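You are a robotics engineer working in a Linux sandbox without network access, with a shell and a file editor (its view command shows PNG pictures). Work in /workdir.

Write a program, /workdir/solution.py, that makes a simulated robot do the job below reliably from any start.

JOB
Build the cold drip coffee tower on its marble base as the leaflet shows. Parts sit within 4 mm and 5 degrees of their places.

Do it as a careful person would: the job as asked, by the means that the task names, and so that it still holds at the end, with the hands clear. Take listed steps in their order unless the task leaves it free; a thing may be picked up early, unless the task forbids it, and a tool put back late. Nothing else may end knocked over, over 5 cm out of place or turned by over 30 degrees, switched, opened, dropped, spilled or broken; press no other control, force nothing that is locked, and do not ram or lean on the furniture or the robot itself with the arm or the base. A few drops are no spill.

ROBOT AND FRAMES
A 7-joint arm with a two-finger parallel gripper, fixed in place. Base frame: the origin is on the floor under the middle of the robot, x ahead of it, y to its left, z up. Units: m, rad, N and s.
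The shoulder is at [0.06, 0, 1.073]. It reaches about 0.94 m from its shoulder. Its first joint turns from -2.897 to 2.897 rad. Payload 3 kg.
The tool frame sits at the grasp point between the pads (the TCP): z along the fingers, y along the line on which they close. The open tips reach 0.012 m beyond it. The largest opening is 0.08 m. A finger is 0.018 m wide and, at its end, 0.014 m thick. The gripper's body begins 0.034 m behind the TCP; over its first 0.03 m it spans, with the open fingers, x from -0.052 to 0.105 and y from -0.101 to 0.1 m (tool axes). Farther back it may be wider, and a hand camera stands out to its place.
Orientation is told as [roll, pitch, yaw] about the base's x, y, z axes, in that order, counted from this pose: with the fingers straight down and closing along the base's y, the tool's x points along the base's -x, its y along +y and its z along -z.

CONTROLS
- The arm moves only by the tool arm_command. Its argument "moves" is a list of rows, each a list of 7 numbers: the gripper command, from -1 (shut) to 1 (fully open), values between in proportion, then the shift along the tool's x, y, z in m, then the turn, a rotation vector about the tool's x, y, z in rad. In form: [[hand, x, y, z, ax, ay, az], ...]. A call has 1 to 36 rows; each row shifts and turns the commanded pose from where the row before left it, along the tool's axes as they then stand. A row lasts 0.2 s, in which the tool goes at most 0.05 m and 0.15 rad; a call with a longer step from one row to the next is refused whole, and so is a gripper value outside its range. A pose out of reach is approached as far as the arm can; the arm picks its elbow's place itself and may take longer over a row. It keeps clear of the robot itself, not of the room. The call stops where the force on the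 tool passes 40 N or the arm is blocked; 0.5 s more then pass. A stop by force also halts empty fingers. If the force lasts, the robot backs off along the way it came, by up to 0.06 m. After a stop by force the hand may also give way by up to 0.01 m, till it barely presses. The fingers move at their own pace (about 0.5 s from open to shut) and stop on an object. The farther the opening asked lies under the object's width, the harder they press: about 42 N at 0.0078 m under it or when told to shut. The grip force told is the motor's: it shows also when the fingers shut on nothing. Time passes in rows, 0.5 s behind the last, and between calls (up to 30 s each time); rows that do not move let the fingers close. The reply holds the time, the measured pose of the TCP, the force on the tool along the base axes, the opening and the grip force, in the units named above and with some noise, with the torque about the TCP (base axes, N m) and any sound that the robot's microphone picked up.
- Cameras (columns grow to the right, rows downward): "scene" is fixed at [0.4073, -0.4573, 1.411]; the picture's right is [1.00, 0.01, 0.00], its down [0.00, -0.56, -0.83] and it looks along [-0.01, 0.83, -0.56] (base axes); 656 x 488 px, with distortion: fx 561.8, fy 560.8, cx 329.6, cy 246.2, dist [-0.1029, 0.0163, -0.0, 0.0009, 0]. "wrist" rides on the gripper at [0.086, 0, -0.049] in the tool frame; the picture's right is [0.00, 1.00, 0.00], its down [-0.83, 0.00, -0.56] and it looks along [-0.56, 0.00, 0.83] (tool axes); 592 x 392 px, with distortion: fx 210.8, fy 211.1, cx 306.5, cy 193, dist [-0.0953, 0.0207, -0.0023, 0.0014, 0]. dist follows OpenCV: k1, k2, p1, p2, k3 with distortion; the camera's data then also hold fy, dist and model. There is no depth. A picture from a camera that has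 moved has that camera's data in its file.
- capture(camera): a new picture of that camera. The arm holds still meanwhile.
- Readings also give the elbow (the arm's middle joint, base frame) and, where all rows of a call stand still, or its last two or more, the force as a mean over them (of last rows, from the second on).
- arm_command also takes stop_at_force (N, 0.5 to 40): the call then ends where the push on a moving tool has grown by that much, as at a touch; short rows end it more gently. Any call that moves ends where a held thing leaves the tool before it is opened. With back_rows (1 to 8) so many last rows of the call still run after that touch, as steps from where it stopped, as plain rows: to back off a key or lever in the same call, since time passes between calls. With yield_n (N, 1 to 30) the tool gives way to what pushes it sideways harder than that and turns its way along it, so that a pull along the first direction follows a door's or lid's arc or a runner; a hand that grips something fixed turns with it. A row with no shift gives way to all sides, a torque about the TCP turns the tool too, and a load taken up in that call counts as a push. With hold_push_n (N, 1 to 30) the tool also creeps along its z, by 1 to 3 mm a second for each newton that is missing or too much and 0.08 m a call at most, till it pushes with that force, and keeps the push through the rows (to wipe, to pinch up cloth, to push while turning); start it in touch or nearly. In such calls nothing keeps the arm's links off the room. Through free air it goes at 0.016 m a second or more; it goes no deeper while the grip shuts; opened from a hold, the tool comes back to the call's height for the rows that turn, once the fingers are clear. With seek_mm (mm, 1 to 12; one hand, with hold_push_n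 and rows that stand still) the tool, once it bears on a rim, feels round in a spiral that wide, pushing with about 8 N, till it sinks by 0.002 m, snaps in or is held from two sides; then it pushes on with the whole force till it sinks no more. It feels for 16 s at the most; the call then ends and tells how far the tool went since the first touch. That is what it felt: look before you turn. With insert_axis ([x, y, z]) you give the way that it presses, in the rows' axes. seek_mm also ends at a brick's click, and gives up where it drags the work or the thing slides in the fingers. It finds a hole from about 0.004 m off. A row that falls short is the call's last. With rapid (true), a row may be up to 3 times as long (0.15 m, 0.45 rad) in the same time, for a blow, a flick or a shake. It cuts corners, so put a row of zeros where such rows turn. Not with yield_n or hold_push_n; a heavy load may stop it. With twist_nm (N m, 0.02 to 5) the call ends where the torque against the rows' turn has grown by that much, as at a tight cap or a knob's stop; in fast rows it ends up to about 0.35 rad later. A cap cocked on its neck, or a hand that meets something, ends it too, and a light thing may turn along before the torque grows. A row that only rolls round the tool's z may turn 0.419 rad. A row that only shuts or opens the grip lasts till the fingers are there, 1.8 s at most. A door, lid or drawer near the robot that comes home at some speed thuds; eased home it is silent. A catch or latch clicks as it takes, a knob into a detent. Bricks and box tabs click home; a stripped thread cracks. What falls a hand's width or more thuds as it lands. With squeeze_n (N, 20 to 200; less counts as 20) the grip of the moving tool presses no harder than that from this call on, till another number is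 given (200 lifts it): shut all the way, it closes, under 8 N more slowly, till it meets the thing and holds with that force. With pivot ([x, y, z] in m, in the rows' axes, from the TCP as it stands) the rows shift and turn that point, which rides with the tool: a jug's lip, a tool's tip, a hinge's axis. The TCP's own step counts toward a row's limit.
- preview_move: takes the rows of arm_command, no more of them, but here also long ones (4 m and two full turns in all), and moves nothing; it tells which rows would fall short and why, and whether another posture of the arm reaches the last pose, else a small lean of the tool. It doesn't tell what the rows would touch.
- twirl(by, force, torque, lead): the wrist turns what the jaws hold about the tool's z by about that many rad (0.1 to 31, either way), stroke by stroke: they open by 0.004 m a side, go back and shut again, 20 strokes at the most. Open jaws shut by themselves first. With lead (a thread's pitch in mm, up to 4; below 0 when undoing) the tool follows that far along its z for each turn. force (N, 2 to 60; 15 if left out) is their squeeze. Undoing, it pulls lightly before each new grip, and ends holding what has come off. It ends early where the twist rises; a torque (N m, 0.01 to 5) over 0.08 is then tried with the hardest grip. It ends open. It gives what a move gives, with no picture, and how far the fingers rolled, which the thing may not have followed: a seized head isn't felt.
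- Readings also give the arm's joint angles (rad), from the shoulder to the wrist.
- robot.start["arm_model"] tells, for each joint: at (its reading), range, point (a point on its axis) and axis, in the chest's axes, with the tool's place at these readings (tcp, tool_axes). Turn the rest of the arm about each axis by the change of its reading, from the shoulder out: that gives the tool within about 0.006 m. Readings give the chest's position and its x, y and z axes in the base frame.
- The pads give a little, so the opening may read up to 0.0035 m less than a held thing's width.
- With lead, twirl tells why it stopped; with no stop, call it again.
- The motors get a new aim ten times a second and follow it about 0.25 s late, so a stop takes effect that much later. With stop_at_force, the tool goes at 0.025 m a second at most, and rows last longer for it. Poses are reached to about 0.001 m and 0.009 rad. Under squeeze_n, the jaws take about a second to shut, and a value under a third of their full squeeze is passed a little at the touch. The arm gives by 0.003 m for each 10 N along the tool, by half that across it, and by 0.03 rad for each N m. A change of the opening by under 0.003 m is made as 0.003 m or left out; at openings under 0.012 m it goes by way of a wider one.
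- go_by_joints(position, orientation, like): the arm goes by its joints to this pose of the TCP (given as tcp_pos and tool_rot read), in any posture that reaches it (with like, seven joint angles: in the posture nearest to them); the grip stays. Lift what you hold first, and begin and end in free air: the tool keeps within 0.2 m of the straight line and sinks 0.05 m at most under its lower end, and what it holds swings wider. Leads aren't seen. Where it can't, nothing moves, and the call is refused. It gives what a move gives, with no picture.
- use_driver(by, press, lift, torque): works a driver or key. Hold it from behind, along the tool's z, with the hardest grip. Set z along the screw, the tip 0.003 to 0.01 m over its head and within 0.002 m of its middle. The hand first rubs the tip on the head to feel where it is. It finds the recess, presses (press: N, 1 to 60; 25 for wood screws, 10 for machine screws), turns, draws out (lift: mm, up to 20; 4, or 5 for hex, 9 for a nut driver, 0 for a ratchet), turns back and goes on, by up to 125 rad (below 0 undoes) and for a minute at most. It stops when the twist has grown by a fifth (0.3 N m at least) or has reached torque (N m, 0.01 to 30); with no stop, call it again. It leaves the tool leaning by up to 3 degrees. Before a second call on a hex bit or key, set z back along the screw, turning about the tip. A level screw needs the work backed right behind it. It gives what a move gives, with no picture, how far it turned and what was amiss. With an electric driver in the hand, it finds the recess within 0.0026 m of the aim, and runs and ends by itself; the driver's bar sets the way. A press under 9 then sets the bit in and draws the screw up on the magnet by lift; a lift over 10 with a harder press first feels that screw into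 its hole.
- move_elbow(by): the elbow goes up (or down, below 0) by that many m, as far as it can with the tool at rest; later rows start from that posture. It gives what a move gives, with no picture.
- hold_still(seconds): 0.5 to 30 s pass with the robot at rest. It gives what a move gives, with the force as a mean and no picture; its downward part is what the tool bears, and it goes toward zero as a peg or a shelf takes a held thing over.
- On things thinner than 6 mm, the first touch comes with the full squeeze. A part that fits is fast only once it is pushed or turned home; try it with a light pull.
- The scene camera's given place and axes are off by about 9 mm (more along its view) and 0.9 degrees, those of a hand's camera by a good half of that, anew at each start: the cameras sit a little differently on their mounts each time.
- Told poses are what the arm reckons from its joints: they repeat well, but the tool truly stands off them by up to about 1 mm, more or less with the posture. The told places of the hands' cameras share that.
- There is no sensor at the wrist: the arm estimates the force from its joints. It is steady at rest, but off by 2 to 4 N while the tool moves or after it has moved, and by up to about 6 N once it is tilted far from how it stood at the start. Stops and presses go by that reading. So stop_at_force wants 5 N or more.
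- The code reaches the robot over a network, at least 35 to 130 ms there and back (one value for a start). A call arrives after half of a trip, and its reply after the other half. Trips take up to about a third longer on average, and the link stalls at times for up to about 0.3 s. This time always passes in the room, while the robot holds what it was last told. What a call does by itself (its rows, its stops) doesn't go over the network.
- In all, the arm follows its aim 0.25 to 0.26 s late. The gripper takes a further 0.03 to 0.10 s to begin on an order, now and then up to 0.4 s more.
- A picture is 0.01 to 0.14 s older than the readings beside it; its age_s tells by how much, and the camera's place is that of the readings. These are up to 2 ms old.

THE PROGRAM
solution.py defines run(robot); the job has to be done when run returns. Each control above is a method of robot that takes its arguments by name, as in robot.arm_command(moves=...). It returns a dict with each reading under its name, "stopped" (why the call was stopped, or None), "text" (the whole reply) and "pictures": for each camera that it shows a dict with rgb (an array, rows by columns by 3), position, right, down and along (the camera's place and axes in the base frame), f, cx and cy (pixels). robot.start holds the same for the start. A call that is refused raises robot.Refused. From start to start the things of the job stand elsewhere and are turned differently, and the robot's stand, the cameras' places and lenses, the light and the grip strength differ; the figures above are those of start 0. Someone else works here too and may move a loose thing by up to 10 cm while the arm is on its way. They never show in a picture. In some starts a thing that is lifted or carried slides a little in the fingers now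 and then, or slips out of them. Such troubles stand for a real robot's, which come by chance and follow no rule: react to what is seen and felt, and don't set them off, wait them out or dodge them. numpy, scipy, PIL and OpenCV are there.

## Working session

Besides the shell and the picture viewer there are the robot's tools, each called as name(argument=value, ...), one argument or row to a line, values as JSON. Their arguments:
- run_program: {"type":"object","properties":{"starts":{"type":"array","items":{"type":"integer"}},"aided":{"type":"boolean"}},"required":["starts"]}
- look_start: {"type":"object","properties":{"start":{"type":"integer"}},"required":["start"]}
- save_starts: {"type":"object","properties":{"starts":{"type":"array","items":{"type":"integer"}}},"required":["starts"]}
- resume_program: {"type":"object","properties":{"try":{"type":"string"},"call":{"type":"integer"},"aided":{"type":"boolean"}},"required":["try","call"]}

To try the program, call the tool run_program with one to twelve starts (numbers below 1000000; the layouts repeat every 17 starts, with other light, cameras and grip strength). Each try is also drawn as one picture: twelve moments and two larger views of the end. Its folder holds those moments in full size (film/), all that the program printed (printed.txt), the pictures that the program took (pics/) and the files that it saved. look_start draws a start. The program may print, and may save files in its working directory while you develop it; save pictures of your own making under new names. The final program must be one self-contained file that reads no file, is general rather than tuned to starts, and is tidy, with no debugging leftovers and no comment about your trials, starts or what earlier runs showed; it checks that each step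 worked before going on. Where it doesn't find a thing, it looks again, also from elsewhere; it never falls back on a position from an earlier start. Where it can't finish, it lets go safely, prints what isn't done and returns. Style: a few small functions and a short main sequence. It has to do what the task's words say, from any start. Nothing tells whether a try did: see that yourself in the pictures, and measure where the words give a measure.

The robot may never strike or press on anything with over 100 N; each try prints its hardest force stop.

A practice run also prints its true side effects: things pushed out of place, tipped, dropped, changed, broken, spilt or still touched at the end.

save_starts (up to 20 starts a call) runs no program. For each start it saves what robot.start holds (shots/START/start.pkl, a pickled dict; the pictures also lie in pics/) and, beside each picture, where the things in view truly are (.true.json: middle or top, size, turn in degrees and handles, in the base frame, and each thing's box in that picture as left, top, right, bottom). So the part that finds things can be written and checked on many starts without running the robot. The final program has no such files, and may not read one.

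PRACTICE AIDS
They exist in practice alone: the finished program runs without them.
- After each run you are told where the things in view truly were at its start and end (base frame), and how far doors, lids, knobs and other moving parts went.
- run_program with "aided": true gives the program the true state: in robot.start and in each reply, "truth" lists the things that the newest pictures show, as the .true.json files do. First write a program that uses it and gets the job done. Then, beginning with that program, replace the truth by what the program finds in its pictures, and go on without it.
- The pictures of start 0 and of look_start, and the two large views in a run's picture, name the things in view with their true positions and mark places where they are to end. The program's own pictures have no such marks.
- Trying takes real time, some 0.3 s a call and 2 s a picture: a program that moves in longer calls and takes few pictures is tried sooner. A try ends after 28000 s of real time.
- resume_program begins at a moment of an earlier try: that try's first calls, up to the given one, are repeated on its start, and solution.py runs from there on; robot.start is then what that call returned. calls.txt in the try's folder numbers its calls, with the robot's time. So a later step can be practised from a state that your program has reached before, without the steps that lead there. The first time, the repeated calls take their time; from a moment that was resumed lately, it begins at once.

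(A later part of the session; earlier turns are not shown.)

```bash
cd /workdir; wc -l src/*.py; cat src/a_geometry.py
```

```text
  261 src/a_geometry.py
  287 src/b_vision.py
  205 src/c_planning.py
   91 src/d_arm.py
  340 src/e_job.py
 1184 total
"""Builds the cold drip coffee tower on its marble base.

The wrist camera finds each part by its colours and measures it by laying the part's
outline over the edges in the pictures. Grips and paths are chosen for clearance, and
each part is measured in the hand, set in by feel and looked at before the next one.
"""
from collections import Counter, namedtuple
from dataclasses import dataclass, replace
from functools import lru_cache
from itertools import combinations, product

import cv2
import numpy as np
from numpy.linalg import inv, norm
from scipy.ndimage import gaussian_filter1d, maximum_filter
from scipy.spatial.transform import Rotation

MM = 0.001
TABLE = 0.74
SHOULDER = np.array([0.06, 0.0, 1.073])
CAMERA = np.array([0.086, 0.0, -0.049])     # the wrist camera's place in the tool frame
UP = np.array([0.0, 0.0, 1.0])


class Trouble(Exception):
    """A step did not go as planned."""


# ---------------------------------------------------------------- poses (4 x 4 matrices)

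def frame(p=(0, 0, 0), R=np.eye(3)):
    T = np.eye(4)
    T[:3, :3], T[:3, 3] = R, p
    return T


def twist(d):
    return frame(d[:3], Rotation.from_rotvec(d[3:6]).as_matrix())


def upright(p, yaw=0.0):
    return twist([*p, 0, 0, yaw])


def tool_pose(p, yaw, lean=0.0, roll=0.0):
    """Fingers down, turned by yaw; a positive lean swings the tips forward."""
    return frame(p, Rotation.from_euler("xyz", [roll, -lean, yaw]).as_matrix() * [-1, 1, -1])


def out_of(T, P):
    return P @ T[:3, :3].T + T[:3, 3]


def into(T, P):
    return (P - T[:3, 3]) @ T[:3, :3]


def unit(v):
    return v / np.maximum(norm(v, axis=-1, keepdims=True), 1e-12)


def heading(v):
    return np.arctan2(v[1], v[0])


def wrap(angle, low=-np.pi):
    return (angle - low) % (2 * np.pi) + low


def polar(radius, azimuth, z):
    return np.array([SHOULDER[0] + radius * np.cos(azimuth), SHOULDER[1] + radius * np.sin(azimuth), z])


def apart(A, B):
    """Horizontal distance between two poses."""
    return norm(A[:2, 3] - B[:2, 3])


def tilt(T):
    return np.arccos(np.clip(T[2, 2], -1, 1))


def lattice(low, high, step):
    axes = [np.linspace(a, b, int(np.ceil((b - a) / step)) + 1) for a, b in zip(low, high)]
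    return np.stack(np.meshgrid(*axes, indexing="ij"), -1)


# ---------------------------------------------------------------- the kit (sizes in mm)

def circle(r, z, x=0):
    """Points and tangents of a level circle."""
    a = np.linspace(0, 2 * np.pi, int(np.clip(2 * r, 24, 64)), endpoint=False)
    return np.c_[(x + r * np.cos(a)) * MM, r * np.sin(a) * MM, z * MM + 0 * a, -np.sin(a), np.cos(a), 0 * a]


def lines(x, y, z):
    """Points and tangents of a level rectangle with these half sizes."""
    sides = [[a, s * y, z, 1e3, 0, 0] for s in (-1, 1) for a in np.arange(3 - x, x, 6)]
    ends = [[s * x, b, z, 0, 1e3, 0] for s in (-1, 1) for b in np.arange(3 - y, y, 6)]
    return np.array(sides + ends) * MM


def patch(inner, outer, z, x=0, y=0):
    """Points at height z whose distance from a rectangle (or a point) lies in this band."""
    P = lattice((-x - outer, -y - outer, z), (x + outer, y + outer, z), 2 + x / 20).reshape(-1, 3)
    distance = norm(np.maximum(abs(P[:, :2]) - (x, y), 0), axis=1)
    return P[(distance >= inner) & (distance <= outer)] * MM


def strip(left, right, front, back):
    """Points on the table within these bounds, and their mirror images."""
    P = lattice((left, front, 0), (right, back, 0), 3).reshape(-1, 3) * MM
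    return np.r_[P, P * [-1, 1, 1]]


@dataclass(eq=False)
class Shape:
    name: str
    height: float
    blocks: np.ndarray              # footprint, as rounded rectangles: half x, half y, radius
    edges: np.ndarray               # creases that show in pictures: points and tangents
    paint: list                     # what it looks like from above: colour, weight, points
    profile: np.ndarray = None      # (radius, height) from foot to top, for turned parts
    opaque: bool = True
    bore: float = 0.0

    def gap(self, Q):
        """Distance of points (in the shape's frame) from the footprint, negative inside."""
        d = abs(Q[..., None, :2]) - self.blocks[:, :2]
        return (norm(np.maximum(d, 0), axis=-1) + np.minimum(d.max(-1), 0) - self.blocks[:, 2]).min(-1)

    def radius(self, z):
        return np.interp(z, self.profile[:, 1], self.profile[:, 0])

    def contains(self, Q):
        r, z = norm(Q[..., :2], axis=-1), Q[..., 2]
        gap = self.gap(Q) if self.profile is None else r - self.radius(z)
        return (gap < -0.3 * MM) & (r >= self.bore) & (z > 0.2 * MM) & (z < self.height - 0.2 * MM)

    def outline(self, eye):
        """The creases and, as seen from eye, the silhouette."""
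        if self.profile is None:
            return self.edges
        z = np.arange(1.3 * MM, self.height, 2 * MM)
        r = self.radius(z)
        slope = (self.radius(z + 0.1 * MM) - r) / (0.1 * MM)
        cosine = (r - slope * (z - eye[2])) / max(norm(eye[:2]), 1e-6)
        z, r, slope, cosine = (np.tile(v[abs(cosine) < 0.97], 2) for v in (z, r, slope, cosine))
        a = heading(eye) + np.arccos(cosine) * np.repeat([1, -1], len(z) // 2)
        c, s = np.cos(a), np.sin(a)
        return np.r_[self.edges, np.c_[r * c, r * s, z, unit(np.c_[slope * c, slope * s, np.ones(len(z))])]]


def turned(name, profile, circles, paint, opaque=True):
    profile = np.array(profile) * MM
    return Shape(name, profile[-1, 1], np.array([[0, 0, profile[:, 0].max()]]),
                 np.vstack([circle(*c) for c in circles]), paint, profile, opaque)


def flat(name, height, blocks, edges, paint, **more):
    return Shape(name, height * MM, np.array(blocks) * MM, np.vstack(edges), paint, **more)


def shelf_edges(z):
    ring, sides, ends = circle(43, z), lines(85, 17, z), np.r_[circle(17, z, 85), circle(17, z, -85)]
    return np.r_[circle(27.8, z), ring[abs(ring[:, 1]) > 19 * MM], ends[abs(ends[:, 0]) > 85 * MM],
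                 sides[(abs(sides[:, 0]) > 42 * MM) & (sides[:, 3] > 0)]]


BASE = flat("base", 30, [(110, 60, 0)],
            [lines(110, 60, 30), circle(40.5, 36), circle(45, 36), circle(6.05, 30, 85), circle(6.05, 30, -85)],
            [("pale", 1, patch(0, 5, 30, 100, 50)), ("pale", -1, patch(12, 25, 30, 110, 60)),
             ("pale", -0.3, patch(41, 45, 36))])
SHELF = flat("shelf", 12, [(0, 0, 43), (85, 0, 17)],
             [shelf_edges(12), shelf_edges(0), circle(6.1, 12, 85), circle(6.1, 12, -85)],
             [("dark", 0.5, patch(30, 41, 10)), ("dark", 1, patch(0, 12, 10, 85)),
              ("dark", -0.5, patch(0, 20, 6)), ("dark", -0.5, patch(26, 32, 6, 85))], bore=27.8 * MM)
RACK = flat("rack", 28, [(100, 50, 0)], [lines(100, 50, 28)], [])
PLATE = flat("card's foot", 2, [(210, 92, 0)], [lines(210, 92, 2)],
             [("pale", 0.3, strip(0, 200, -85, -30)), ("wood", -1, strip(0, 208, -90, -60)),
              ("wood", 0.5, strip(0, 208, -116, -96)), ("wood", 0.4, strip(214, 230, -90, -30)),
              ("wood", -0.4, strip(190, 206, -90, -30))])
BOARD = flat("card", 297, [(210, 4, 0)], [[e for e in lines(210, 297, 0)[:, [0, 2, 1, 3, 5, 4]] if e[2] > 0]], [])
PROPS = flat("card's props", 218, [(128, 30, 0)], [np.zeros((0, 6))], [], opaque=False)
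CARAFE = turned("carafe", [(37, 0), (38.8, 3), (38.8, 46), (27.3, 64), (28, 65), (28, 77), (27, 77), (27, 82)],
                [(27.5, 64.9), (27.6, 76.8), (38.6, 1.4), (29.1, 81.9)],
                [("black", 1, patch(26.5, 29, 71)), ("black", -1, patch(36, 44, 71)), ("pale", 0.3, patch(0, 24, 30))],
                opaque=False)
POST = turned("post", [(4.8, 0), (5.5, 2), (5.5, 26), (12.7, 26), (12.7, 136)],
              [(12.1, 135.6), (6.7, 135.7), (12.6, 26.3), (5, 0)],
              [("dark", 0.6, patch(0, 11, 136)), ("dark", 0.4, patch(0, 9, 80)), ("dark", -0.6, patch(17, 24, 136))])
CUP = turned("cup", [(26.5, 0), (26.5, 34), (32.6, 34), (32.6, 39), (27, 39), (27, 72)],
             [(27, 38.7), (32.5, 38.8), (32.6, 34.1), (27, 72), (24.8, 72), (26.7, 1.9)],
             [("brass", 1, patch(27, 32, 37)), ("pale", 0.5, patch(0, 20, 37))], opaque=False)
FILTER = turned("filter", [(22.3, 0), (22.3, 4.5), (2.4, 4.5), (2.4, 39), (6.8, 45), (6.8, 55), (6.2, 57)],
                [(22.6, 4.8), (6.5, 56.5)],
                [("pale", 1, patch(0, 20, 4)), ("pale", -1, patch(26, 33, 4))])
DISH = turned("dish", [(23, 0), (23, 6), (28, 6), (28, 18)], [(28, 18), (24.8, 18), (27.9, 6.8)],
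              [("pale", 1, patch(0, 26, 14)), ("pale", -1, patch(34, 41, 14))])
FINIAL = turned("finial", [(5.1, 0), (5.7, 2), (5.7, 26), (12.9, 26), (13, 29.5), (7, 31), (10.8, 37),
                           (10.8, 46), (10, 49), (4.8, 52)],
                [(5.1, 0), (12.8, 25.7), (12.9, 29.5), (9.8, 35.2), (10.4, 48)],
                [("brass", 1, patch(0, 9, 42)), ("brass", 0.3, patch(0, 10, 28)), ("brass", -1, patch(18, 26, 35))])
BOWL = turned("bowl", [(26.8, 0), (26.8, 22), (46, 36), (46, 85)],
              [(45.9, 85), (43.9, 85), (44.9, 34.8), (6.2, 25.8), (9.9, 25.8)],
              [("pale", 1, patch(16, 40, 45)), ("pale", -0.7, patch(0, 8, 20)), ("pale", -0.4, patch(52, 60, 70))],
              opaque=False)
NEEDLE = turned("needle", [(2.5, 0), (3.9, 12), (3.9, 51.5), (7.7, 57), (7.7, 70), (7, 71)], [(7.4, 70.5), (7.55, 56.2)],
                [("red", 1, patch(0, 6, 63)), ("red", -1, patch(14, 22, 63))])
LID = turned("lid", [(42, 0), (42, 7), (47.7, 7), (47.7, 13), (11, 14), (11, 29), (9, 32)],
             [(47.6, 7.6), (47.6, 12.8), (10.2, 30.2)],
             [("dark", 1, patch(18, 45, 13)), ("dark", -1, patch(54, 62, 8)), ("brass", 0.3, patch(0, 9, 26))])
KIT = [BASE, SHELF, SHELF, LID, POST, POST, POST, POST, NEEDLE, CARAFE, CUP, FINIAL, FINIAL, DISH, FILTER, BOWL]

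# How each part is gripped (mm): height of the fingertips, their distance from its axis,
# the width there, the opening to come with, the opening to let go with; the most lean (rad).
Grip = namedtuple("Grip", "tips offset width opening release lean")
GRIPS = {CARAFE: Grip(65, 0, 56, 76, 70, 0.45), POST: Grip(111, 0, 26, 39, 39, 0.6),
         SHELF: Grip(1.5, 35.2, 15, 32, 28, 0.3), CUP: Grip(49, 0, 54, 72, 68, 0.45),
         FILTER: Grip(49, 0, 13.5, 30, 16, 0.15), DISH: Grip(7.5, 0, 56, 72, 68, 0.45),
         FINIAL: Grip(32, 0, 21, 38, 36, 0.6), BOWL: Grip(62, 43.2, 4, 26, 22, 0.45),
         NEEDLE: Grip(55, 0, 16, 32, 26, 0.3), LID: Grip(16.5, 0, 22, 40, 40, 0.45)}

# The leaflet's steps, numbered from 1 (0 is the base): the steps a part rests on, the place
# of its foot on them (mm), how deep it goes in, and the step whose hole it must find as well.
Step = namedtuple("Step", "shape on x z depth below", defaults=[[]])
STEPS = [Step(CARAFE, [0], 0, 30, 6), Step(POST, [0], 85, 4, 26), Step(POST, [0], -85, 4, 26),
         Step(SHELF, [2, 3], 0, 136, 0), Step(CUP, [4], 0, -22, 34), Step(FILTER, [5], 0, 4, 68),
         Step(DISH, [5], 0, 65.5, 6), Step(POST, [4], 85, -14, 26, [2]), Step(POST, [4], -85, -14, 26, [3]),
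         Step(SHELF, [8, 9], 0, 136, 0), Step(FINIAL, [10], 85, -14, 26, [8]), Step(FINIAL, [10], -85, -14, 26, [9]),
         Step(BOWL, [10], 0, -10, 22), Step(NEEDLE, [13], 0, 4, 22), Step(LID, [13], 0, 78, 7)]


@dataclass(eq=False)
class Part:
    shape: Shape
    T: np.ndarray               # pose of the middle of its foot; in the tool frame while it is held
    held: bool = False

    def pose(self, tool):
        return tool @ self.T if self.held else self.T

    @property
    def top(self):
        return self.T[2, 3] + self.shape.height


def hand_boxes(opening):
    """Corner pairs, in the tool frame, of the fingers (first six), the body and the camera."""
    w = opening / 2 / MM
    finger = np.array([[(-9, w, -4), (9, w + 14.5, 12)], [(-10, w + 3, -17), (10, w + 25, -4)],
                       [(-11, w + 8, -34), (11, w + 36, -17)]])
    body = [[(-22, -102, -60), (22, 102, -34)], [(-36, -104, -160), (36, 104, -60)],
            [(-52, -18, -85), (-22, 18, -34)], [(36, -18, -100), (106, 18, -33)]]
    return np.r_[finger, np.sort(finger * [1, -1, 1], axis=1), body] * MM


def seat(step, tower):
    """Where the step's part belongs, given the parts already in the tower."""
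    feet = [out_of(tower[i].T, np.array([step.x, 0, step.z]) * MM) for i in step.on]
    return upright(np.mean(feet, 0), heading(feet[0] - feet[-1]))
```

```bash
cd /workdir; cat src/b_vision.py
```

```text
# ---------------------------------------------------------------- seeing

def sample(image, uv):
    return cv2.remap(image, uv.astype(np.float32), None, cv2.INTER_LINEAR)


class View:
    """A wrist picture and the tool's pose and opening when it was taken."""

    def __init__(self, picture, tool, opening, mount):
        self.lens, self.tool = {k: picture[k] for k in ("f", "fy", "cx", "cy", "dist")}, tool
        self.mount = mount      # shared by all views, so that calibrating it corrects them all
        self.rgb = cv2.GaussianBlur(picture["rgb"].astype(np.float32), (0, 0), 0.5)
        self.gx, self.gy = (cv2.Scharr(self.rgb, -1, *d) / 32 for d in ((1, 0), (0, 1)))
        self.open = np.zeros(self.rgb.shape[:2], np.float32)
        self.open[3:int(picture["cy"] + 0.78 * picture["fy"]), 3:-3] = 1
        for low, high in hand_boxes(opening)[:6]:
            corners = self.project(out_of(tool, np.array(list(product(*zip(low - MM, high + MM))))))
            cv2.fillConvexPoly(self.open, cv2.convexHull(np.rint(corners).astype(np.int32)), 0)

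    @property
    def camera(self):
        return self.tool @ self.mount

    def project(self, P):
        Q = into(self.camera, P)
        x, y = (np.clip(Q[..., i] / np.maximum(Q[..., 2], 1e-4), -2.5, 2.5) for i in (0, 1))
        k1, k2, p1, p2, k3 = self.lens["dist"]
        r = x * x + y * y
        scale = 1 + r * (k1 + r * (k2 + r * k3))
        u = x * scale + 2 * p1 * x * y + p2 * (r + 2 * x * x)
        v = y * scale + 2 * p2 * x * y + p1 * (r + 2 * y * y)
        return np.stack([self.lens["f"] * u + self.lens["cx"], self.lens["fy"] * v + self.lens["cy"]], -1)

    def shows(self, uv):
        return sample(self.open, uv.reshape(len(uv), -1, 2)).reshape(uv.shape[:-1]) > 0.99

    def pixels(self, P):
        uv = self.project(P)
        return sample(self.rgb, uv)[self.shows(uv)]

    def colours(self, wood):
        """How far each pixel has each of the kit's colours, judged against the table's."""
        red, light, blue = np.moveaxis(np.log((self.rgb + 10) / (wood + 10)), -1, 0)
        red, blue = red - light, blue - light

        def ramp(value, none, full):
            return np.clip((value - none) / (full - none), 0, 1)
        brass = ramp(blue, -0.12, -0.45) * ramp(red, 0.22, 0.14) * ramp(light, -0.9, -0.6)
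        return {"pale": ramp(red, -0.05, -0.12) * ramp(blue, 0.04, 0.13) * ramp(light, -1.3, -0.9),
                "dark": ramp(light, -0.15, -0.4) * ramp(red, -0.08, -0.02) * ramp(red, 0.6, 0.4) * (1 - brass),
                "black": ramp(light, -0.4, -1.0) * ramp(red, 0.12, 0.04),
                "wood": ramp(abs(red), 0.1, 0.06) * ramp(abs(blue), 0.16, 0.1) * ramp(light, -0.5, -0.3),
                "red": ramp(red, 0.4, 0.7), "brass": brass}


def hidden(P, view, scene):
    """Which points lie behind an opaque part, as the camera sees them."""
    ray = view.camera[:3, 3] - P
    along = np.minimum(np.geomspace(1.5 * MM, 0.3, 36) / norm(ray, axis=1, keepdims=True), 1)
    Q = P[:, None] + ray[:, None] * along[..., None]
    low, high = Q.min((0, 1)), Q.max((0, 1))
    behind = np.zeros(len(P), bool)
    for part in scene:
        T = part.pose(view.tool)
        size = part.shape.blocks.sum(1).max() + part.shape.height * np.sin(tilt(T))
        if part.shape.opaque and norm((T[:3, 3] - np.clip(T[:3, 3], low, high))[:2]) < size:
            behind |= part.shape.contains(into(T, Q)).any(1)
    return behind


def scan(part, pivot, view, scene, offsets):
    """Edge strength across the part's visible outline, and the outline's shift (px) per
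    unit of twist of the part about the pivot and of the camera."""
    T, camera = part.pose(view.tool), view.camera
    outline = part.shape.outline(into(T, camera[:3, 3]))
    P, tangent = out_of(T, outline[:, :3]), outline[:, 3:] @ T[:3, :3].T
    uv = view.project(P)
    seen = view.shows(uv)
    if seen.any():
        seen[seen] = ~hidden(P[seen], view, {part, *scene})
    if not seen.any():
        return np.zeros((0, len(offsets))), np.zeros((0, 12))
    P, tangent, uv = P[seen], tangent[seen], uv[seen]
    slope = np.stack([view.project(P + d) - uv for d in np.eye(3) * 1e-5], -1) / 1e-5
    along = unit(np.einsum("nij,nj->ni", slope, tangent))
    across = along[:, ::-1] * [1, -1]
    at = uv[:, None] + offsets[:, None] * across[:, None]
    gx, gy = (cv2.remap(g, at.astype(np.float32), None, cv2.INTER_CUBIC) for g in (view.gx, view.gy))
    edge, skew = (norm(gx * d[:, :1, None] + gy * d[:, 1:, None], axis=2) for d in (across, along))
    pull = np.einsum("ni,nij->nj", across, slope)
    by_part, by_camera = (np.c_[pull @ F[:3, :3], np.cross(P - F[:3, 3], pull) @ F[:3, :3]] for F in (pivot, camera))
    return np.sqrt(np.maximum(edge ** 2 - 2 * skew ** 2, 0)) * view.shows(at), np.c_[by_part, -by_camera]


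def scan_all(group, views, scene, span):
    """A group of parts moves as one: about the TCP if it is held, else about its first part."""
    offsets = np.arange(-2 * span, 2 * span + 1) / 2
    scans = [scan(part, view.tool if part.held else group[0].T, view, scene, offsets)
             for part in group for view in views]
    return offsets, *map(np.vstack, zip(*scans))


def nudge(group, d):
    pivot = np.eye(4) if group[0].held else group[0].T
    for part in group:
        part.T = pivot @ twist(d) @ inv(pivot) @ part.T


def saturate(edge):
    return edge ** 2 / (edge ** 2 + 36)


def nearest_edges(offsets, edge, width):
    """For each outline point the offset and strength of the best edge within about width."""
    left, mid, right = edge[:, :-2], edge[:, 1:-1], edge[:, 2:]
    peak = (mid > left) & (mid >= right)
    place = offsets[1:-1] + peak * 0.25 * (right - left) / np.maximum(2 * mid - left - right, 1e-6)
    strength = peak * saturate(mid) * np.sqrt(mid / (mid.max(1, keepdims=True) + 1e-6))
    best = np.arange(len(edge)), (strength * np.exp(-0.5 * (place / width) ** 2)).argmax(1)
    return place[best], strength[best]


def snap(group, views, scene, sigma):
    """Moves the group, by a few sigma at most, to where its outline meets the most edges."""
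    J = scan_all(group, views, scene, 1)[2][:, :6]
    if len(J) < 12:
        return
    span = int(np.clip(3 * norm(J * sigma, axis=1).max(), 4, 45))
    _, edge, J = scan_all(group, views, scene, span)
    noise = np.r_[np.zeros((1, 6)), np.random.default_rng(0).uniform(-2.5, 2.5, (900, 6))] * sigma
    best = np.zeros(6)
    for scale in (1, 0.3, 0.1):
        blurred = gaussian_filter1d(saturate(edge), 1 + scale * span / 8, axis=1)
        trial = best + scale * noise
        column = np.clip(np.rint(2 * (trial @ J[:, :6].T + span)).astype(int), 0, 4 * span)
        merit = blurred[np.arange(len(J)), column].mean(1) - 0.003 * norm(trial / (sigma + 1e-9), axis=1) ** 2
        best = trial[merit.argmax()]
    nudge(group, best)


def refine(group, views, scene, sigma, camera_sigma=(0,) * 6, widths=(1.5, 1, 0.7)):
    """Least-squares fit of the outline to the edges; sigma says how far each of the six
    freedoms may stray. Returns the share of the outline that then lies on edges."""
    sigma, total = np.r_[sigma, camera_sigma], np.zeros(12)
    for width in widths:
        offsets, edge, J = scan_all(group, views, scene, int(2 * width + 1.7))
        if len(J) < 12:
            return np.nan
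        miss, strength = nearest_edges(offsets, edge, width)
        J, step = J * sigma, np.zeros(12)
        for _ in range(5):
            near = 1 / (1 + ((miss - J @ step) / (0.6 * width)) ** 2)
            weighted = J.T * strength * near * min(1, 60 * len(views) / len(J))
            step = np.linalg.solve(weighted @ J + np.eye(12), weighted @ miss - total)
        total += step
        nudge(group, (step * sigma)[:6])
        views[0].mount[:] = views[0].mount @ twist((step * sigma)[6:])
    return np.mean(strength * near)


def leeway(shift, lift, tip=0.0, turn=0.0):
    return np.array([shift * MM, shift * MM, lift * MM, tip, tip, turn])


def measure(group, views, scene, sigma):
    snap(group, views, scene, sigma)
    return refine(group, views, scene, sigma)


def support_in(view, group, scene):
    """The share of the group's outline that lies on edges in one view; nan if it is out of sight."""
    return refine(group, [view], scene, np.zeros(6), widths=[0.7])


def evidence(group, views, scene):
    """Measures the group in the nearest views. Returns its support, which two of them must share."""
    views = sorted(views, key=lambda view: apart(view.camera, group[0].T))[:5]
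    overall = measure(group, views, scene, leeway(4, 1, turn=0.04))
    singles = np.nan_to_num([support_in(view, group, scene) for view in views])
    return min(np.nan_to_num(overall), np.sort(singles)[-2])


class Map:
    """The views' colours, projected onto level planes over the table."""
    STEP = 3 * MM

    def __init__(self, views, centre, size, table):
        self.views, self.layers = views, {}
        reach = self.STEP * np.arange(-int(size / self.STEP), int(size / self.STEP) + 1)
        self.cells = np.stack(np.meshgrid(centre[0] + reach, centre[1] + reach, 0, indexing="ij"), -1)[:, :, 0]
        wood = np.median(np.vstack([view.pixels(table) for view in views]), 0)
        self.colours = [view.colours(wood) for view in views]

    def layer(self, colour, z):
        if z not in self.layers:
            P = self.cells + UP * (TABLE + z)
            sums, count = dict.fromkeys(self.colours[0], 0), 0.2
            for view, colours in zip(self.views, self.colours):
                uv, ray = view.project(P), view.camera[:3, 3] - P
                weight = view.shows(uv) * (ray[..., 2] / norm(ray, axis=-1)) ** 3
                sums, count = {c: sums[c] + weight * sample(colours[c], uv) for c in sums}, count + weight
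            self.layers[z] = {c: (sums[c] / count).astype(np.float32) for c in sums}
        return self.layers[z][colour]

    def likeness(self, shape, yaw):
        total = 0
        for colour, weight, points in shape.paint:
            cell = np.rint(out_of(upright((0, 0, 0), yaw), points)[:, :2] / self.STEP).astype(int)
            half = abs(cell).max()
            kernel = np.zeros((2 * half + 1, 2 * half + 1), np.float32)
            np.add.at(kernel, tuple((cell + half).T), weight / len(cell))
            total = total + cv2.filter2D(self.layer(colour, round(points[0, 2] / 0.006) * 0.006), -1, kernel)
        return total / sum(max(weight, 0) for _, weight, _ in shape.paint)

    def guesses(self, shape, count, yaws=np.arange(0, np.pi, 0.07)):
        """The places whose colours are most like the shape's, each with its likeness."""
        yaws = yaws if shape.profile is None else [0.0]
        maps = np.array([self.likeness(shape, yaw) for yaw in yaws])
        on_table = np.clip(cv2.blur(self.layer("wood", 0), (61, 61)) / 0.25, 0, 1) if shape in KIT else 1
        best = maps.max(0) * on_table
        peak = (best == maximum_filter(best, int(shape.blocks[0, 1:].sum() / self.STEP) + 5)) & (best > 0.12)
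        cells = sorted(zip(*np.nonzero(peak)), key=lambda cell: -best[cell])[:count]
        return [(best[c], Part(shape, upright(self.cells[c] + UP * TABLE, yaws[maps[:, c[0], c[1]].argmax()])))
                for c in cells]

    def bare(self, P):
        """Whether the table top was seen at these places."""
        return sample(self.layer("wood", 0), (P - self.cells[0, 0])[..., 1::-1] / self.STEP) > 0.2


def find(chart, wanted, known):
    """Looks for the wanted shapes on the chart, apart from the known parts."""
    def vacant(part, others):
        return all(p.shape.gap(into(p.T, part.T[:3, 3])) > part.shape.blocks[0, 2] / 2 for p in others)

    found = []
    for shape in dict.fromkeys(wanted):
        for likeness, part in chart.guesses(shape, 3 * KIT.count(shape) + 3):
            if vacant(part, known) and (support := evidence([part], chart.views, known)) > 0.25:
                found.append((support * likeness, part))
    parts, wanted = [], list(wanted)
    for _, part in sorted(found, key=lambda item: -item[0]):
        if part.shape in wanted and vacant(part, parts):
            wanted.remove(part.shape)
            parts.append(part)
    return parts


def rack_under(posts):
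    """The rack, from its row of posts; its y axis points away from the robot."""
    feet = np.array([post.T[:3, 3] for post in posts])
    middle = feet.mean(0)
    back = np.cross(UP, np.linalg.svd((feet - middle) * [1, 1, 0])[2][0])
    back *= np.sign(back @ (middle - SHOULDER))
    return Part(RACK, upright([*(middle - 27 * MM * back)[:2], TABLE], heading(back) - np.pi / 2))


def card(T):
    """A leaflet's stand: a board that leans back over its foot plate, on two props."""
    return [Part(PLATE, T), Part(BOARD, T @ twist([0, -0.092, 0.002, -0.52, 0, 0])),
            Part(PROPS, T @ twist([0, 0.054, -0.008, 0.28, 0, 0]))]


def find_cards(chart, rack, parts):
    """The leaflets' stands behind the rack, each facing the way that fits the pictures."""
    found = []
    for _, plate in chart.guesses(PLATE, 8, heading(rack.T[:, 0]) + np.arange(-0.2, 0.2, 0.015)):
        measure([plate], chart.views, parts, leeway(8, 1, turn=0.02))
        for way in (card(plate.T), card(plate.T @ upright((0, 0, 0), np.pi))):
            support = refine(way[1:2], chart.views, parts, leeway(2, 2), widths=(4, 3, 2, 1, 0.7))
            if support > 0.3:
                found.append((support, way))
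    cards = []
    for support, way in sorted(found, key=lambda item: -item[0]):
        if all(apart(way[0].T, other.T) > 0.3 for other in cards):
            cards += way
            D.log("card", support, np.r_[way[0].T[:2, 3] * 1000, np.degrees(heading(way[0].T[:, 0]))])  #D
    return cards


def bare_spots(chart, parts):
    """Places between the parts where there is nothing on the table."""
    spots = np.array([[*(a.T + b.T)[:2, 3] / 2, TABLE] for a, b in combinations(parts, 2)])
    return spots[chart.bare(spots[:, None] + patch(0, 20, 0)).all(1)]
```

```bash
cd /workdir; cat src/c_planning.py src/d_arm.py
```

```text
# ---------------------------------------------------------------- planning

UPPER_ARM, FOREARM, STRETCH = 0.3266, 0.3928, 0.706


def arm_joints(T):
    """Elbow, wrist and flange for this tool pose, with the elbow up."""
    axis = T[:3, 2]
    wrist = flange = T[:3, 3] - 0.207 * axis
    for _ in range(3):
        d, line = norm(wrist - SHOULDER), unit(wrist - SHOULDER)
        along = min((UPPER_ARM ** 2 - FOREARM ** 2 + d * d) / (2 * d), UPPER_ARM)
        elbow = SHOULDER + along * line + np.sqrt(UPPER_ARM ** 2 - along ** 2) * unit(UP - line * line[2])
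        wrist = flange - 0.088 * unit(flange - elbow - axis * (axis @ (flange - elbow)))
    return elbow, wrist, flange


def coordinates(T):
    """Radius, azimuth, height, yaw from the azimuth, lean and roll of a tool pose."""
    roll, pitch, yaw = Rotation.from_matrix(T[:3, :3] * [-1, 1, -1]).as_euler("xyz")
    azimuth = heading(T[:3, 3] - SHOULDER)
    return np.array([norm((T[:3, 3] - SHOULDER)[:2]), azimuth, T[2, 3], wrap(yaw - azimuth, -2.35), -pitch, roll])


def from_coordinates(c):
    return tool_pose(polar(*c[:3]), c[1] + c[3], c[4], c[5])


def reachable(T):
    _, wrist, flange = arm_joints(T)
    outward = (flange - wrist)[:2] @ (flange - SHOULDER)[:2] > 0
    return outward and 0.24 < norm(wrist - SHOULDER) < STRETCH and -1.65 < coordinates(T)[3] < 3.15


def raised(T, height):
    """The pose lifted by this much, and drawn in as far as the arm's reach demands."""
    T = frame(UP * height) @ T
    arm = arm_joints(T)[1] - SHOULDER
    excess = norm(arm[:2]) - np.sqrt(max(STRETCH ** 2 - arm[2] ** 2, 0.04))
    return frame(-unit(arm * [1, 1, 0]) * max(excess, 0)) @ T


@lru_cache
def hand_points(opening):
    """Points on the skin of the hand; the fourth column is 1 on the fingers."""
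    points = []
    for i, (low, high) in enumerate(hand_boxes(opening)):
        P = lattice(low, high, 9 * MM if high[2] > -50 * MM else 20 * MM).reshape(-1, 3)
        P = P[((P == high) | (P == low) & [True, True, False]).any(1)]
        points.append(np.c_[P, np.full(len(P), i < 6)])
    return np.vstack(points)


def arm_spheres(T):
    elbow, wrist, flange = arm_joints(T)
    left, back = np.cross(unit(flange - wrist), T[:3, 2]), unit(elbow - wrist)
    links = [(elbow, wrist, 0.062, 14), (wrist, flange, 0.06, 4), (flange, T[:3, 3] - 0.14 * T[:3, 2], 0.05, 4),
             (wrist + 0.08 * left, wrist + 0.07 * left + 0.14 * back, 0.056, 6)]
    return np.vstack([np.c_[np.linspace(a, b, n), np.full(n, r)] for a, b, r, n in links])


def clearance(T, opening, scene, load=None, touched=()):
    """Least distance of the hand, the arm and its load from the scene. Each thing counts as
    solid down to the table; the fingers may come close to those that are to be touched."""
    hand, spheres = hand_points(opening), arm_spheres(T)
    P = np.r_[spheres[:, :3], out_of(T, hand[:, :3])]
    if load is not None:
        P = np.r_[P, out_of(T @ load.T, load.shape.edges[::2, :3] * [1, 1, 0])]
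    radius, close = np.zeros(len(P)), np.ones(len(P), bool)
    radius[:len(spheres)] = spheres[:, 3]
    close[:len(spheres) + len(hand)] = np.r_[np.zeros(len(spheres)), hand[:, 3]]
    room = min(0.04, (P[~close, 2] - TABLE).min())
    for part in scene:
        bound = part.shape.blocks.sum(1).max() + part.shape.height * np.sin(tilt(part.T)) + room + radius
        near = (P[:, 2] - radius < part.top + room + 0.01) & (abs(P[:, 0] - part.T[0, 3]) < bound)
        near &= (abs(P[:, 1] - part.T[1, 3]) < bound) & ~(close & (part in touched))
        if near.any():
            Q = into(part.T, P[near])
            gap, above = part.shape.gap(Q), Q[:, 2] - part.shape.height
            distance = np.hypot(np.maximum(gap, 0), np.maximum(above, 0)) + np.minimum(np.maximum(gap, above), 0)
            room = min(room, (distance - radius[near]).min())
    return room


def column_clearance(T, opening, scene, load, touched, enough):
    """Clearance at a working pose and on the way up from it."""
    if not (reachable(T) and reachable(frame(UP * 0.04) @ T)):
        return -1.0
    room = clearance(T, opening, scene, None, touched)
    for height in (0.04, 0.08, 0.12, 0.17, 0.23, 0.3):
        above = raised(T, height)
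        if room > enough and (height == 0.04 or apart(above, T) > MM):
            room = min(room, clearance(above, opening, [p for p in scene if p not in touched], load))
    return room


def best_pose(poses, room_at):
    """Of (awkwardness, pose) pairs the one that best trades comfort against clearance,
    with its clearance. room_at(pose, enough) may stop early once it falls under enough."""
    ample, worth = 14 * MM, 4 / (14 * MM)
    best, best_room, best_merit = None, -1.0, -np.inf
    for awkward, pose in sorted(poses, key=lambda item: item[0]):
        enough = max((best_merit + awkward) / worth, 0)
        if enough >= ample:
            break
        room = room_at(pose, enough)
        if room > enough:
            best, best_room, best_merit = pose, room, min(room, ample) * worth - awkward
    return best, best_room


def awkwardness(T):
    turn, lean = coordinates(T)[3:5]
    return 0.12 * turn ** 2 + 1.5 * abs(lean)


def grip_poses(part):
    grip = GRIPS[part.shape]
    leans = [lean for lean in np.arange(-4, 5) * 0.15 if abs(lean) <= grip.lean + 0.01]
    for turn, lean, side in product(np.radians(np.arange(0, 360, 10)), leans, (1, -1) if grip.offset else (0,)):
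        if part.shape is not SHELF or abs(np.cos(turn)) > 0.7:
            yaw = heading(part.T[:3, 0]) + turn
            height = (grip.tips + 12 * np.cos(lean) + 9 * abs(np.sin(lean))) * MM
            aside = side * grip.offset * MM * np.array([-np.sin(yaw), np.cos(yaw), 0])
            yield tool_pose(part.T[:3, 3] + UP * height + aside, yaw, lean)


def plan_placing(load, goal, scene, enough=0.0):
    """The tool pose that puts the held part at the goal, and its clearance."""
    turns = (0, np.pi) if load.shape is SHELF else np.radians(np.arange(0, 360, 15))
    poses = [goal @ upright((0, 0, 0), turn) @ inv(load.T) for turn in turns]
    touched = [p for p in scene if p.shape in KIT and p.shape.gap(into(p.T, goal[:3, 3])) < 0 or load.shape is SHELF
               and p.shape is POST and apart(p.T, goal) < 0.09]
    opening = GRIPS[load.shape].release * MM
    return best_pose([(awkwardness(T), T) for T in poses],
                     lambda T, least: column_clearance(T, opening, scene, load, touched, max(least, enough)))


def plan_grip(part, goal, scene):
    """A tool pose that grips the part and can also put it at the goal, and its clearance."""
    others = [p for p in scene if p is not part]
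    touched = [part] + [p for p in others if p.shape is RACK and part.shape in (POST, NEEDLE, FINIAL)]

    def room_at(T, enough):
        load = Part(part.shape, inv(T) @ part.T, held=True)
        room = column_clearance(T, GRIPS[part.shape].opening * MM, others + [part], load, touched, enough)
        return room if room <= enough else min(room, plan_placing(load, goal, others, enough)[1])
    return best_pose([(awkwardness(T), T) for T in grip_poses(part)], room_at)


def choose(shape, goal, loose, rest):
    """Grip, clearance and part for that one of the loose parts of this shape which is best got at."""
    plans = [(*plan_grip(part, goal, loose + rest), part) for part in loose if part.shape is shape]
    return max(plans, key=lambda plan: plan[1], default=(None, -1.0, None))


def rehearse(steps, tower, loose, fixed):
    """Goes through the steps in thought. Returns the clearance that each loose part will have."""
    rooms = {}
    for step in steps:
        goal = seat(step, tower)
        _, room, part = choose(step.shape, goal, [p for p in loose if p not in rooms], tower + fixed)
        if part:
            rooms[part] = room
        tower = tower + [Part(step.shape, goal)]
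    return rooms


def roomiest(spots, scene, shape):
    """A few poses on these spots, well apart, where the shape stands farthest from all else."""
    poses = []
    for _ in range(5):
        gaps = np.min([part.shape.gap(into(part.T, spots)) for part in scene + [Part(shape, T) for T in poses]], 0)
        if len(spots) and gaps.max() > shape.blocks.sum(1).max() + 0.015:
            poses.append(upright(spots[gaps.argmax()]))
    return poses


def vantage(T, scene):
    """The pose, raised as far as it takes to keep well clear of the scene."""
    T = raised(T, 0)
    while clearance(T, 0.0, scene) < 0.025:
        T = raised(T, 0.02)
    return T


def between(a, b):
    """Tool poses from coordinates a (left out) to b."""
    out, around, up, turn, lean, roll = b - a
    count = int(max(norm([out, around * max(a[0], b[0]), up]) / 0.045, norm([around + turn, lean, roll]) / 0.14)) + 1
    return [raised(from_coordinates(c), 0) for c in np.linspace(a, b, count + 1)[1:]]


def route(start, goal, opening, scene, load):
    """Up, across at the lowest height that is clear, and down."""
    a, b = coordinates(start), coordinates(goal)
    lowest = max(a[2], b[2]) if apart(start, goal) < 0.03 else max(a[2], b[2], 0.92 + (load.T[2, 3] if load else 0))
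    for level in np.arange(lowest, 1.36, 0.025):
        top_a, top_b = np.r_[a[:2], level, a[3:]], np.r_[b[:2], level, b[3:]]
        across = between(top_a, top_b)
        if all(clearance(T, opening, scene, load) > 0.02 for T in [raised(from_coordinates(top_a), 0), *across]):
            return between(a, top_a) + across + between(top_b, b)[:-1] + [goal]
    raise Trouble("there is no clear way for the arm")


# ---------------------------------------------------------------- moving

SQUEEZE, TOUCH = 30, 8      # N


class Arm:
    """Moves the tool to poses in the base frame and takes wrist pictures."""

    def __init__(self, robot):
        self.robot, self.hand = robot, 1.0
        self.read(robot.start)
        self.aim = self.pose        # the commanded pose
        self.trim = np.zeros(3)     # what has to be added to it to make up for friction
        picture = robot.start["pictures"]["wrist"]
        axes = Rotation.from_matrix(np.c_[picture["right"], picture["down"], picture["along"]])
        self.mount = inv(self.pose) @ frame(picture["position"], axes.as_matrix())

    def read(self, reply):
        roll, pitch, yaw = reply["tool_rot"]
        self.pose = tool_pose(reply["tcp_pos"], yaw, -pitch, roll)
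        self.opening = reply["gripper_width"]
        self.force = np.array(reply["contact_force"])  #D

    def move(self, poses, rest=0, **options):
        """Follows the poses, then rests for some rows. Returns whether nothing stopped it."""
        rows = []
        for pose in poses:
            step, self.aim = inv(self.aim) @ pose, pose
            turn = Rotation.from_matrix(step[:3, :3]).as_rotvec()
            count = int(max(norm(step[:3, 3]) / 0.049, norm(turn) / 0.148)) + 1
            shifts = Rotation.from_rotvec(-np.outer(range(count), turn) / count).apply(step[:3, 3])
            rows += [[*shift / count, *turn / count] for shift in shifts]
        rows = [[self.hand, *map(float, row)] for row in rows + [[0] * 6] * rest]
        for first in range(0, len(rows), 36):
            reply = self.robot.arm_command(moves=rows[first:first + 36], squeeze_n=SQUEEZE, **options)
            self.read(reply)
            if reply["stopped"]:
                D.log("touch" if "as much as was asked" in reply["stopped"] else reply["stopped"][:90], self.force)  #D
                self.aim = self.pose
                return False
        return True

    def go(self, poses):
        """Moves through free air and makes sure of arriving."""
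        for _ in range(4):
            free = self.move(poses, rest=2)
            miss = inv(poses[-1]) @ self.pose
            shift, turn = norm(miss[:3, 3]), Rotation.from_matrix(miss[:3, :3]).magnitude()
            if free and shift < 2 * MM and turn < 0.02:
                return
            D.log("miss", shift * 1000, turn, coordinates(poses[-1]), coordinates(self.pose))  #D
            self.aim, poses = self.pose, poses[-1:]
            if not free or shift > 0.02:
                break
        raise Trouble("the arm did not get where it was sent")

    def settle(self, pose, tip):
        """Brings tip, a point in the tool frame, exactly where the pose has it. The joints
        stick on tiny corrections, so the same short approach is repeated with a new trim."""
        aside = frame(2 * MM * (UP + unit(np.cross(UP, pose[:3, 3] - SHOULDER))))
        self.trim = np.zeros(3)
        for attempt in range(6):
            self.move([aside @ frame(self.trim) @ pose, frame(self.trim) @ pose], stop_at_force=TOUCH)
            miss = out_of(self.pose, tip) - out_of(pose, tip)
            D.step(self, pose, tip)  #D
            if norm(miss[:2]) < (0.25 + 0.05 * attempt) * MM:
                break
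            self.trim -= 0.8 * np.clip(miss, -1.5 * MM, 1.5 * MM)
        self.trim[2] = self.aim[2, 3] - self.pose[2, 3]

    def lower(self, poses):
        """Steps down through the poses. Returns whether nothing was in the way."""
        for pose in poses:
            free = self.move([frame(self.trim) @ pose], stop_at_force=TOUCH)
            D.step(self, pose, None)  #D
            if not free or self.pose[2, 3] - pose[2, 3] > 1.8 * MM:
                return False
        return True

    def rise(self, height):
        self.move([frame(UP * height) @ self.aim], stop_at_force=2 * TOUCH)

    def grip(self, opening):
        self.hand = float(np.clip(opening / 0.04 - 1, -1, 1))
        self.move([], rest=3)

    def look(self):
        picture = self.robot.capture(camera="wrist")["pictures"]["wrist"]
        return View(picture, self.pose, self.opening, self.mount)
```

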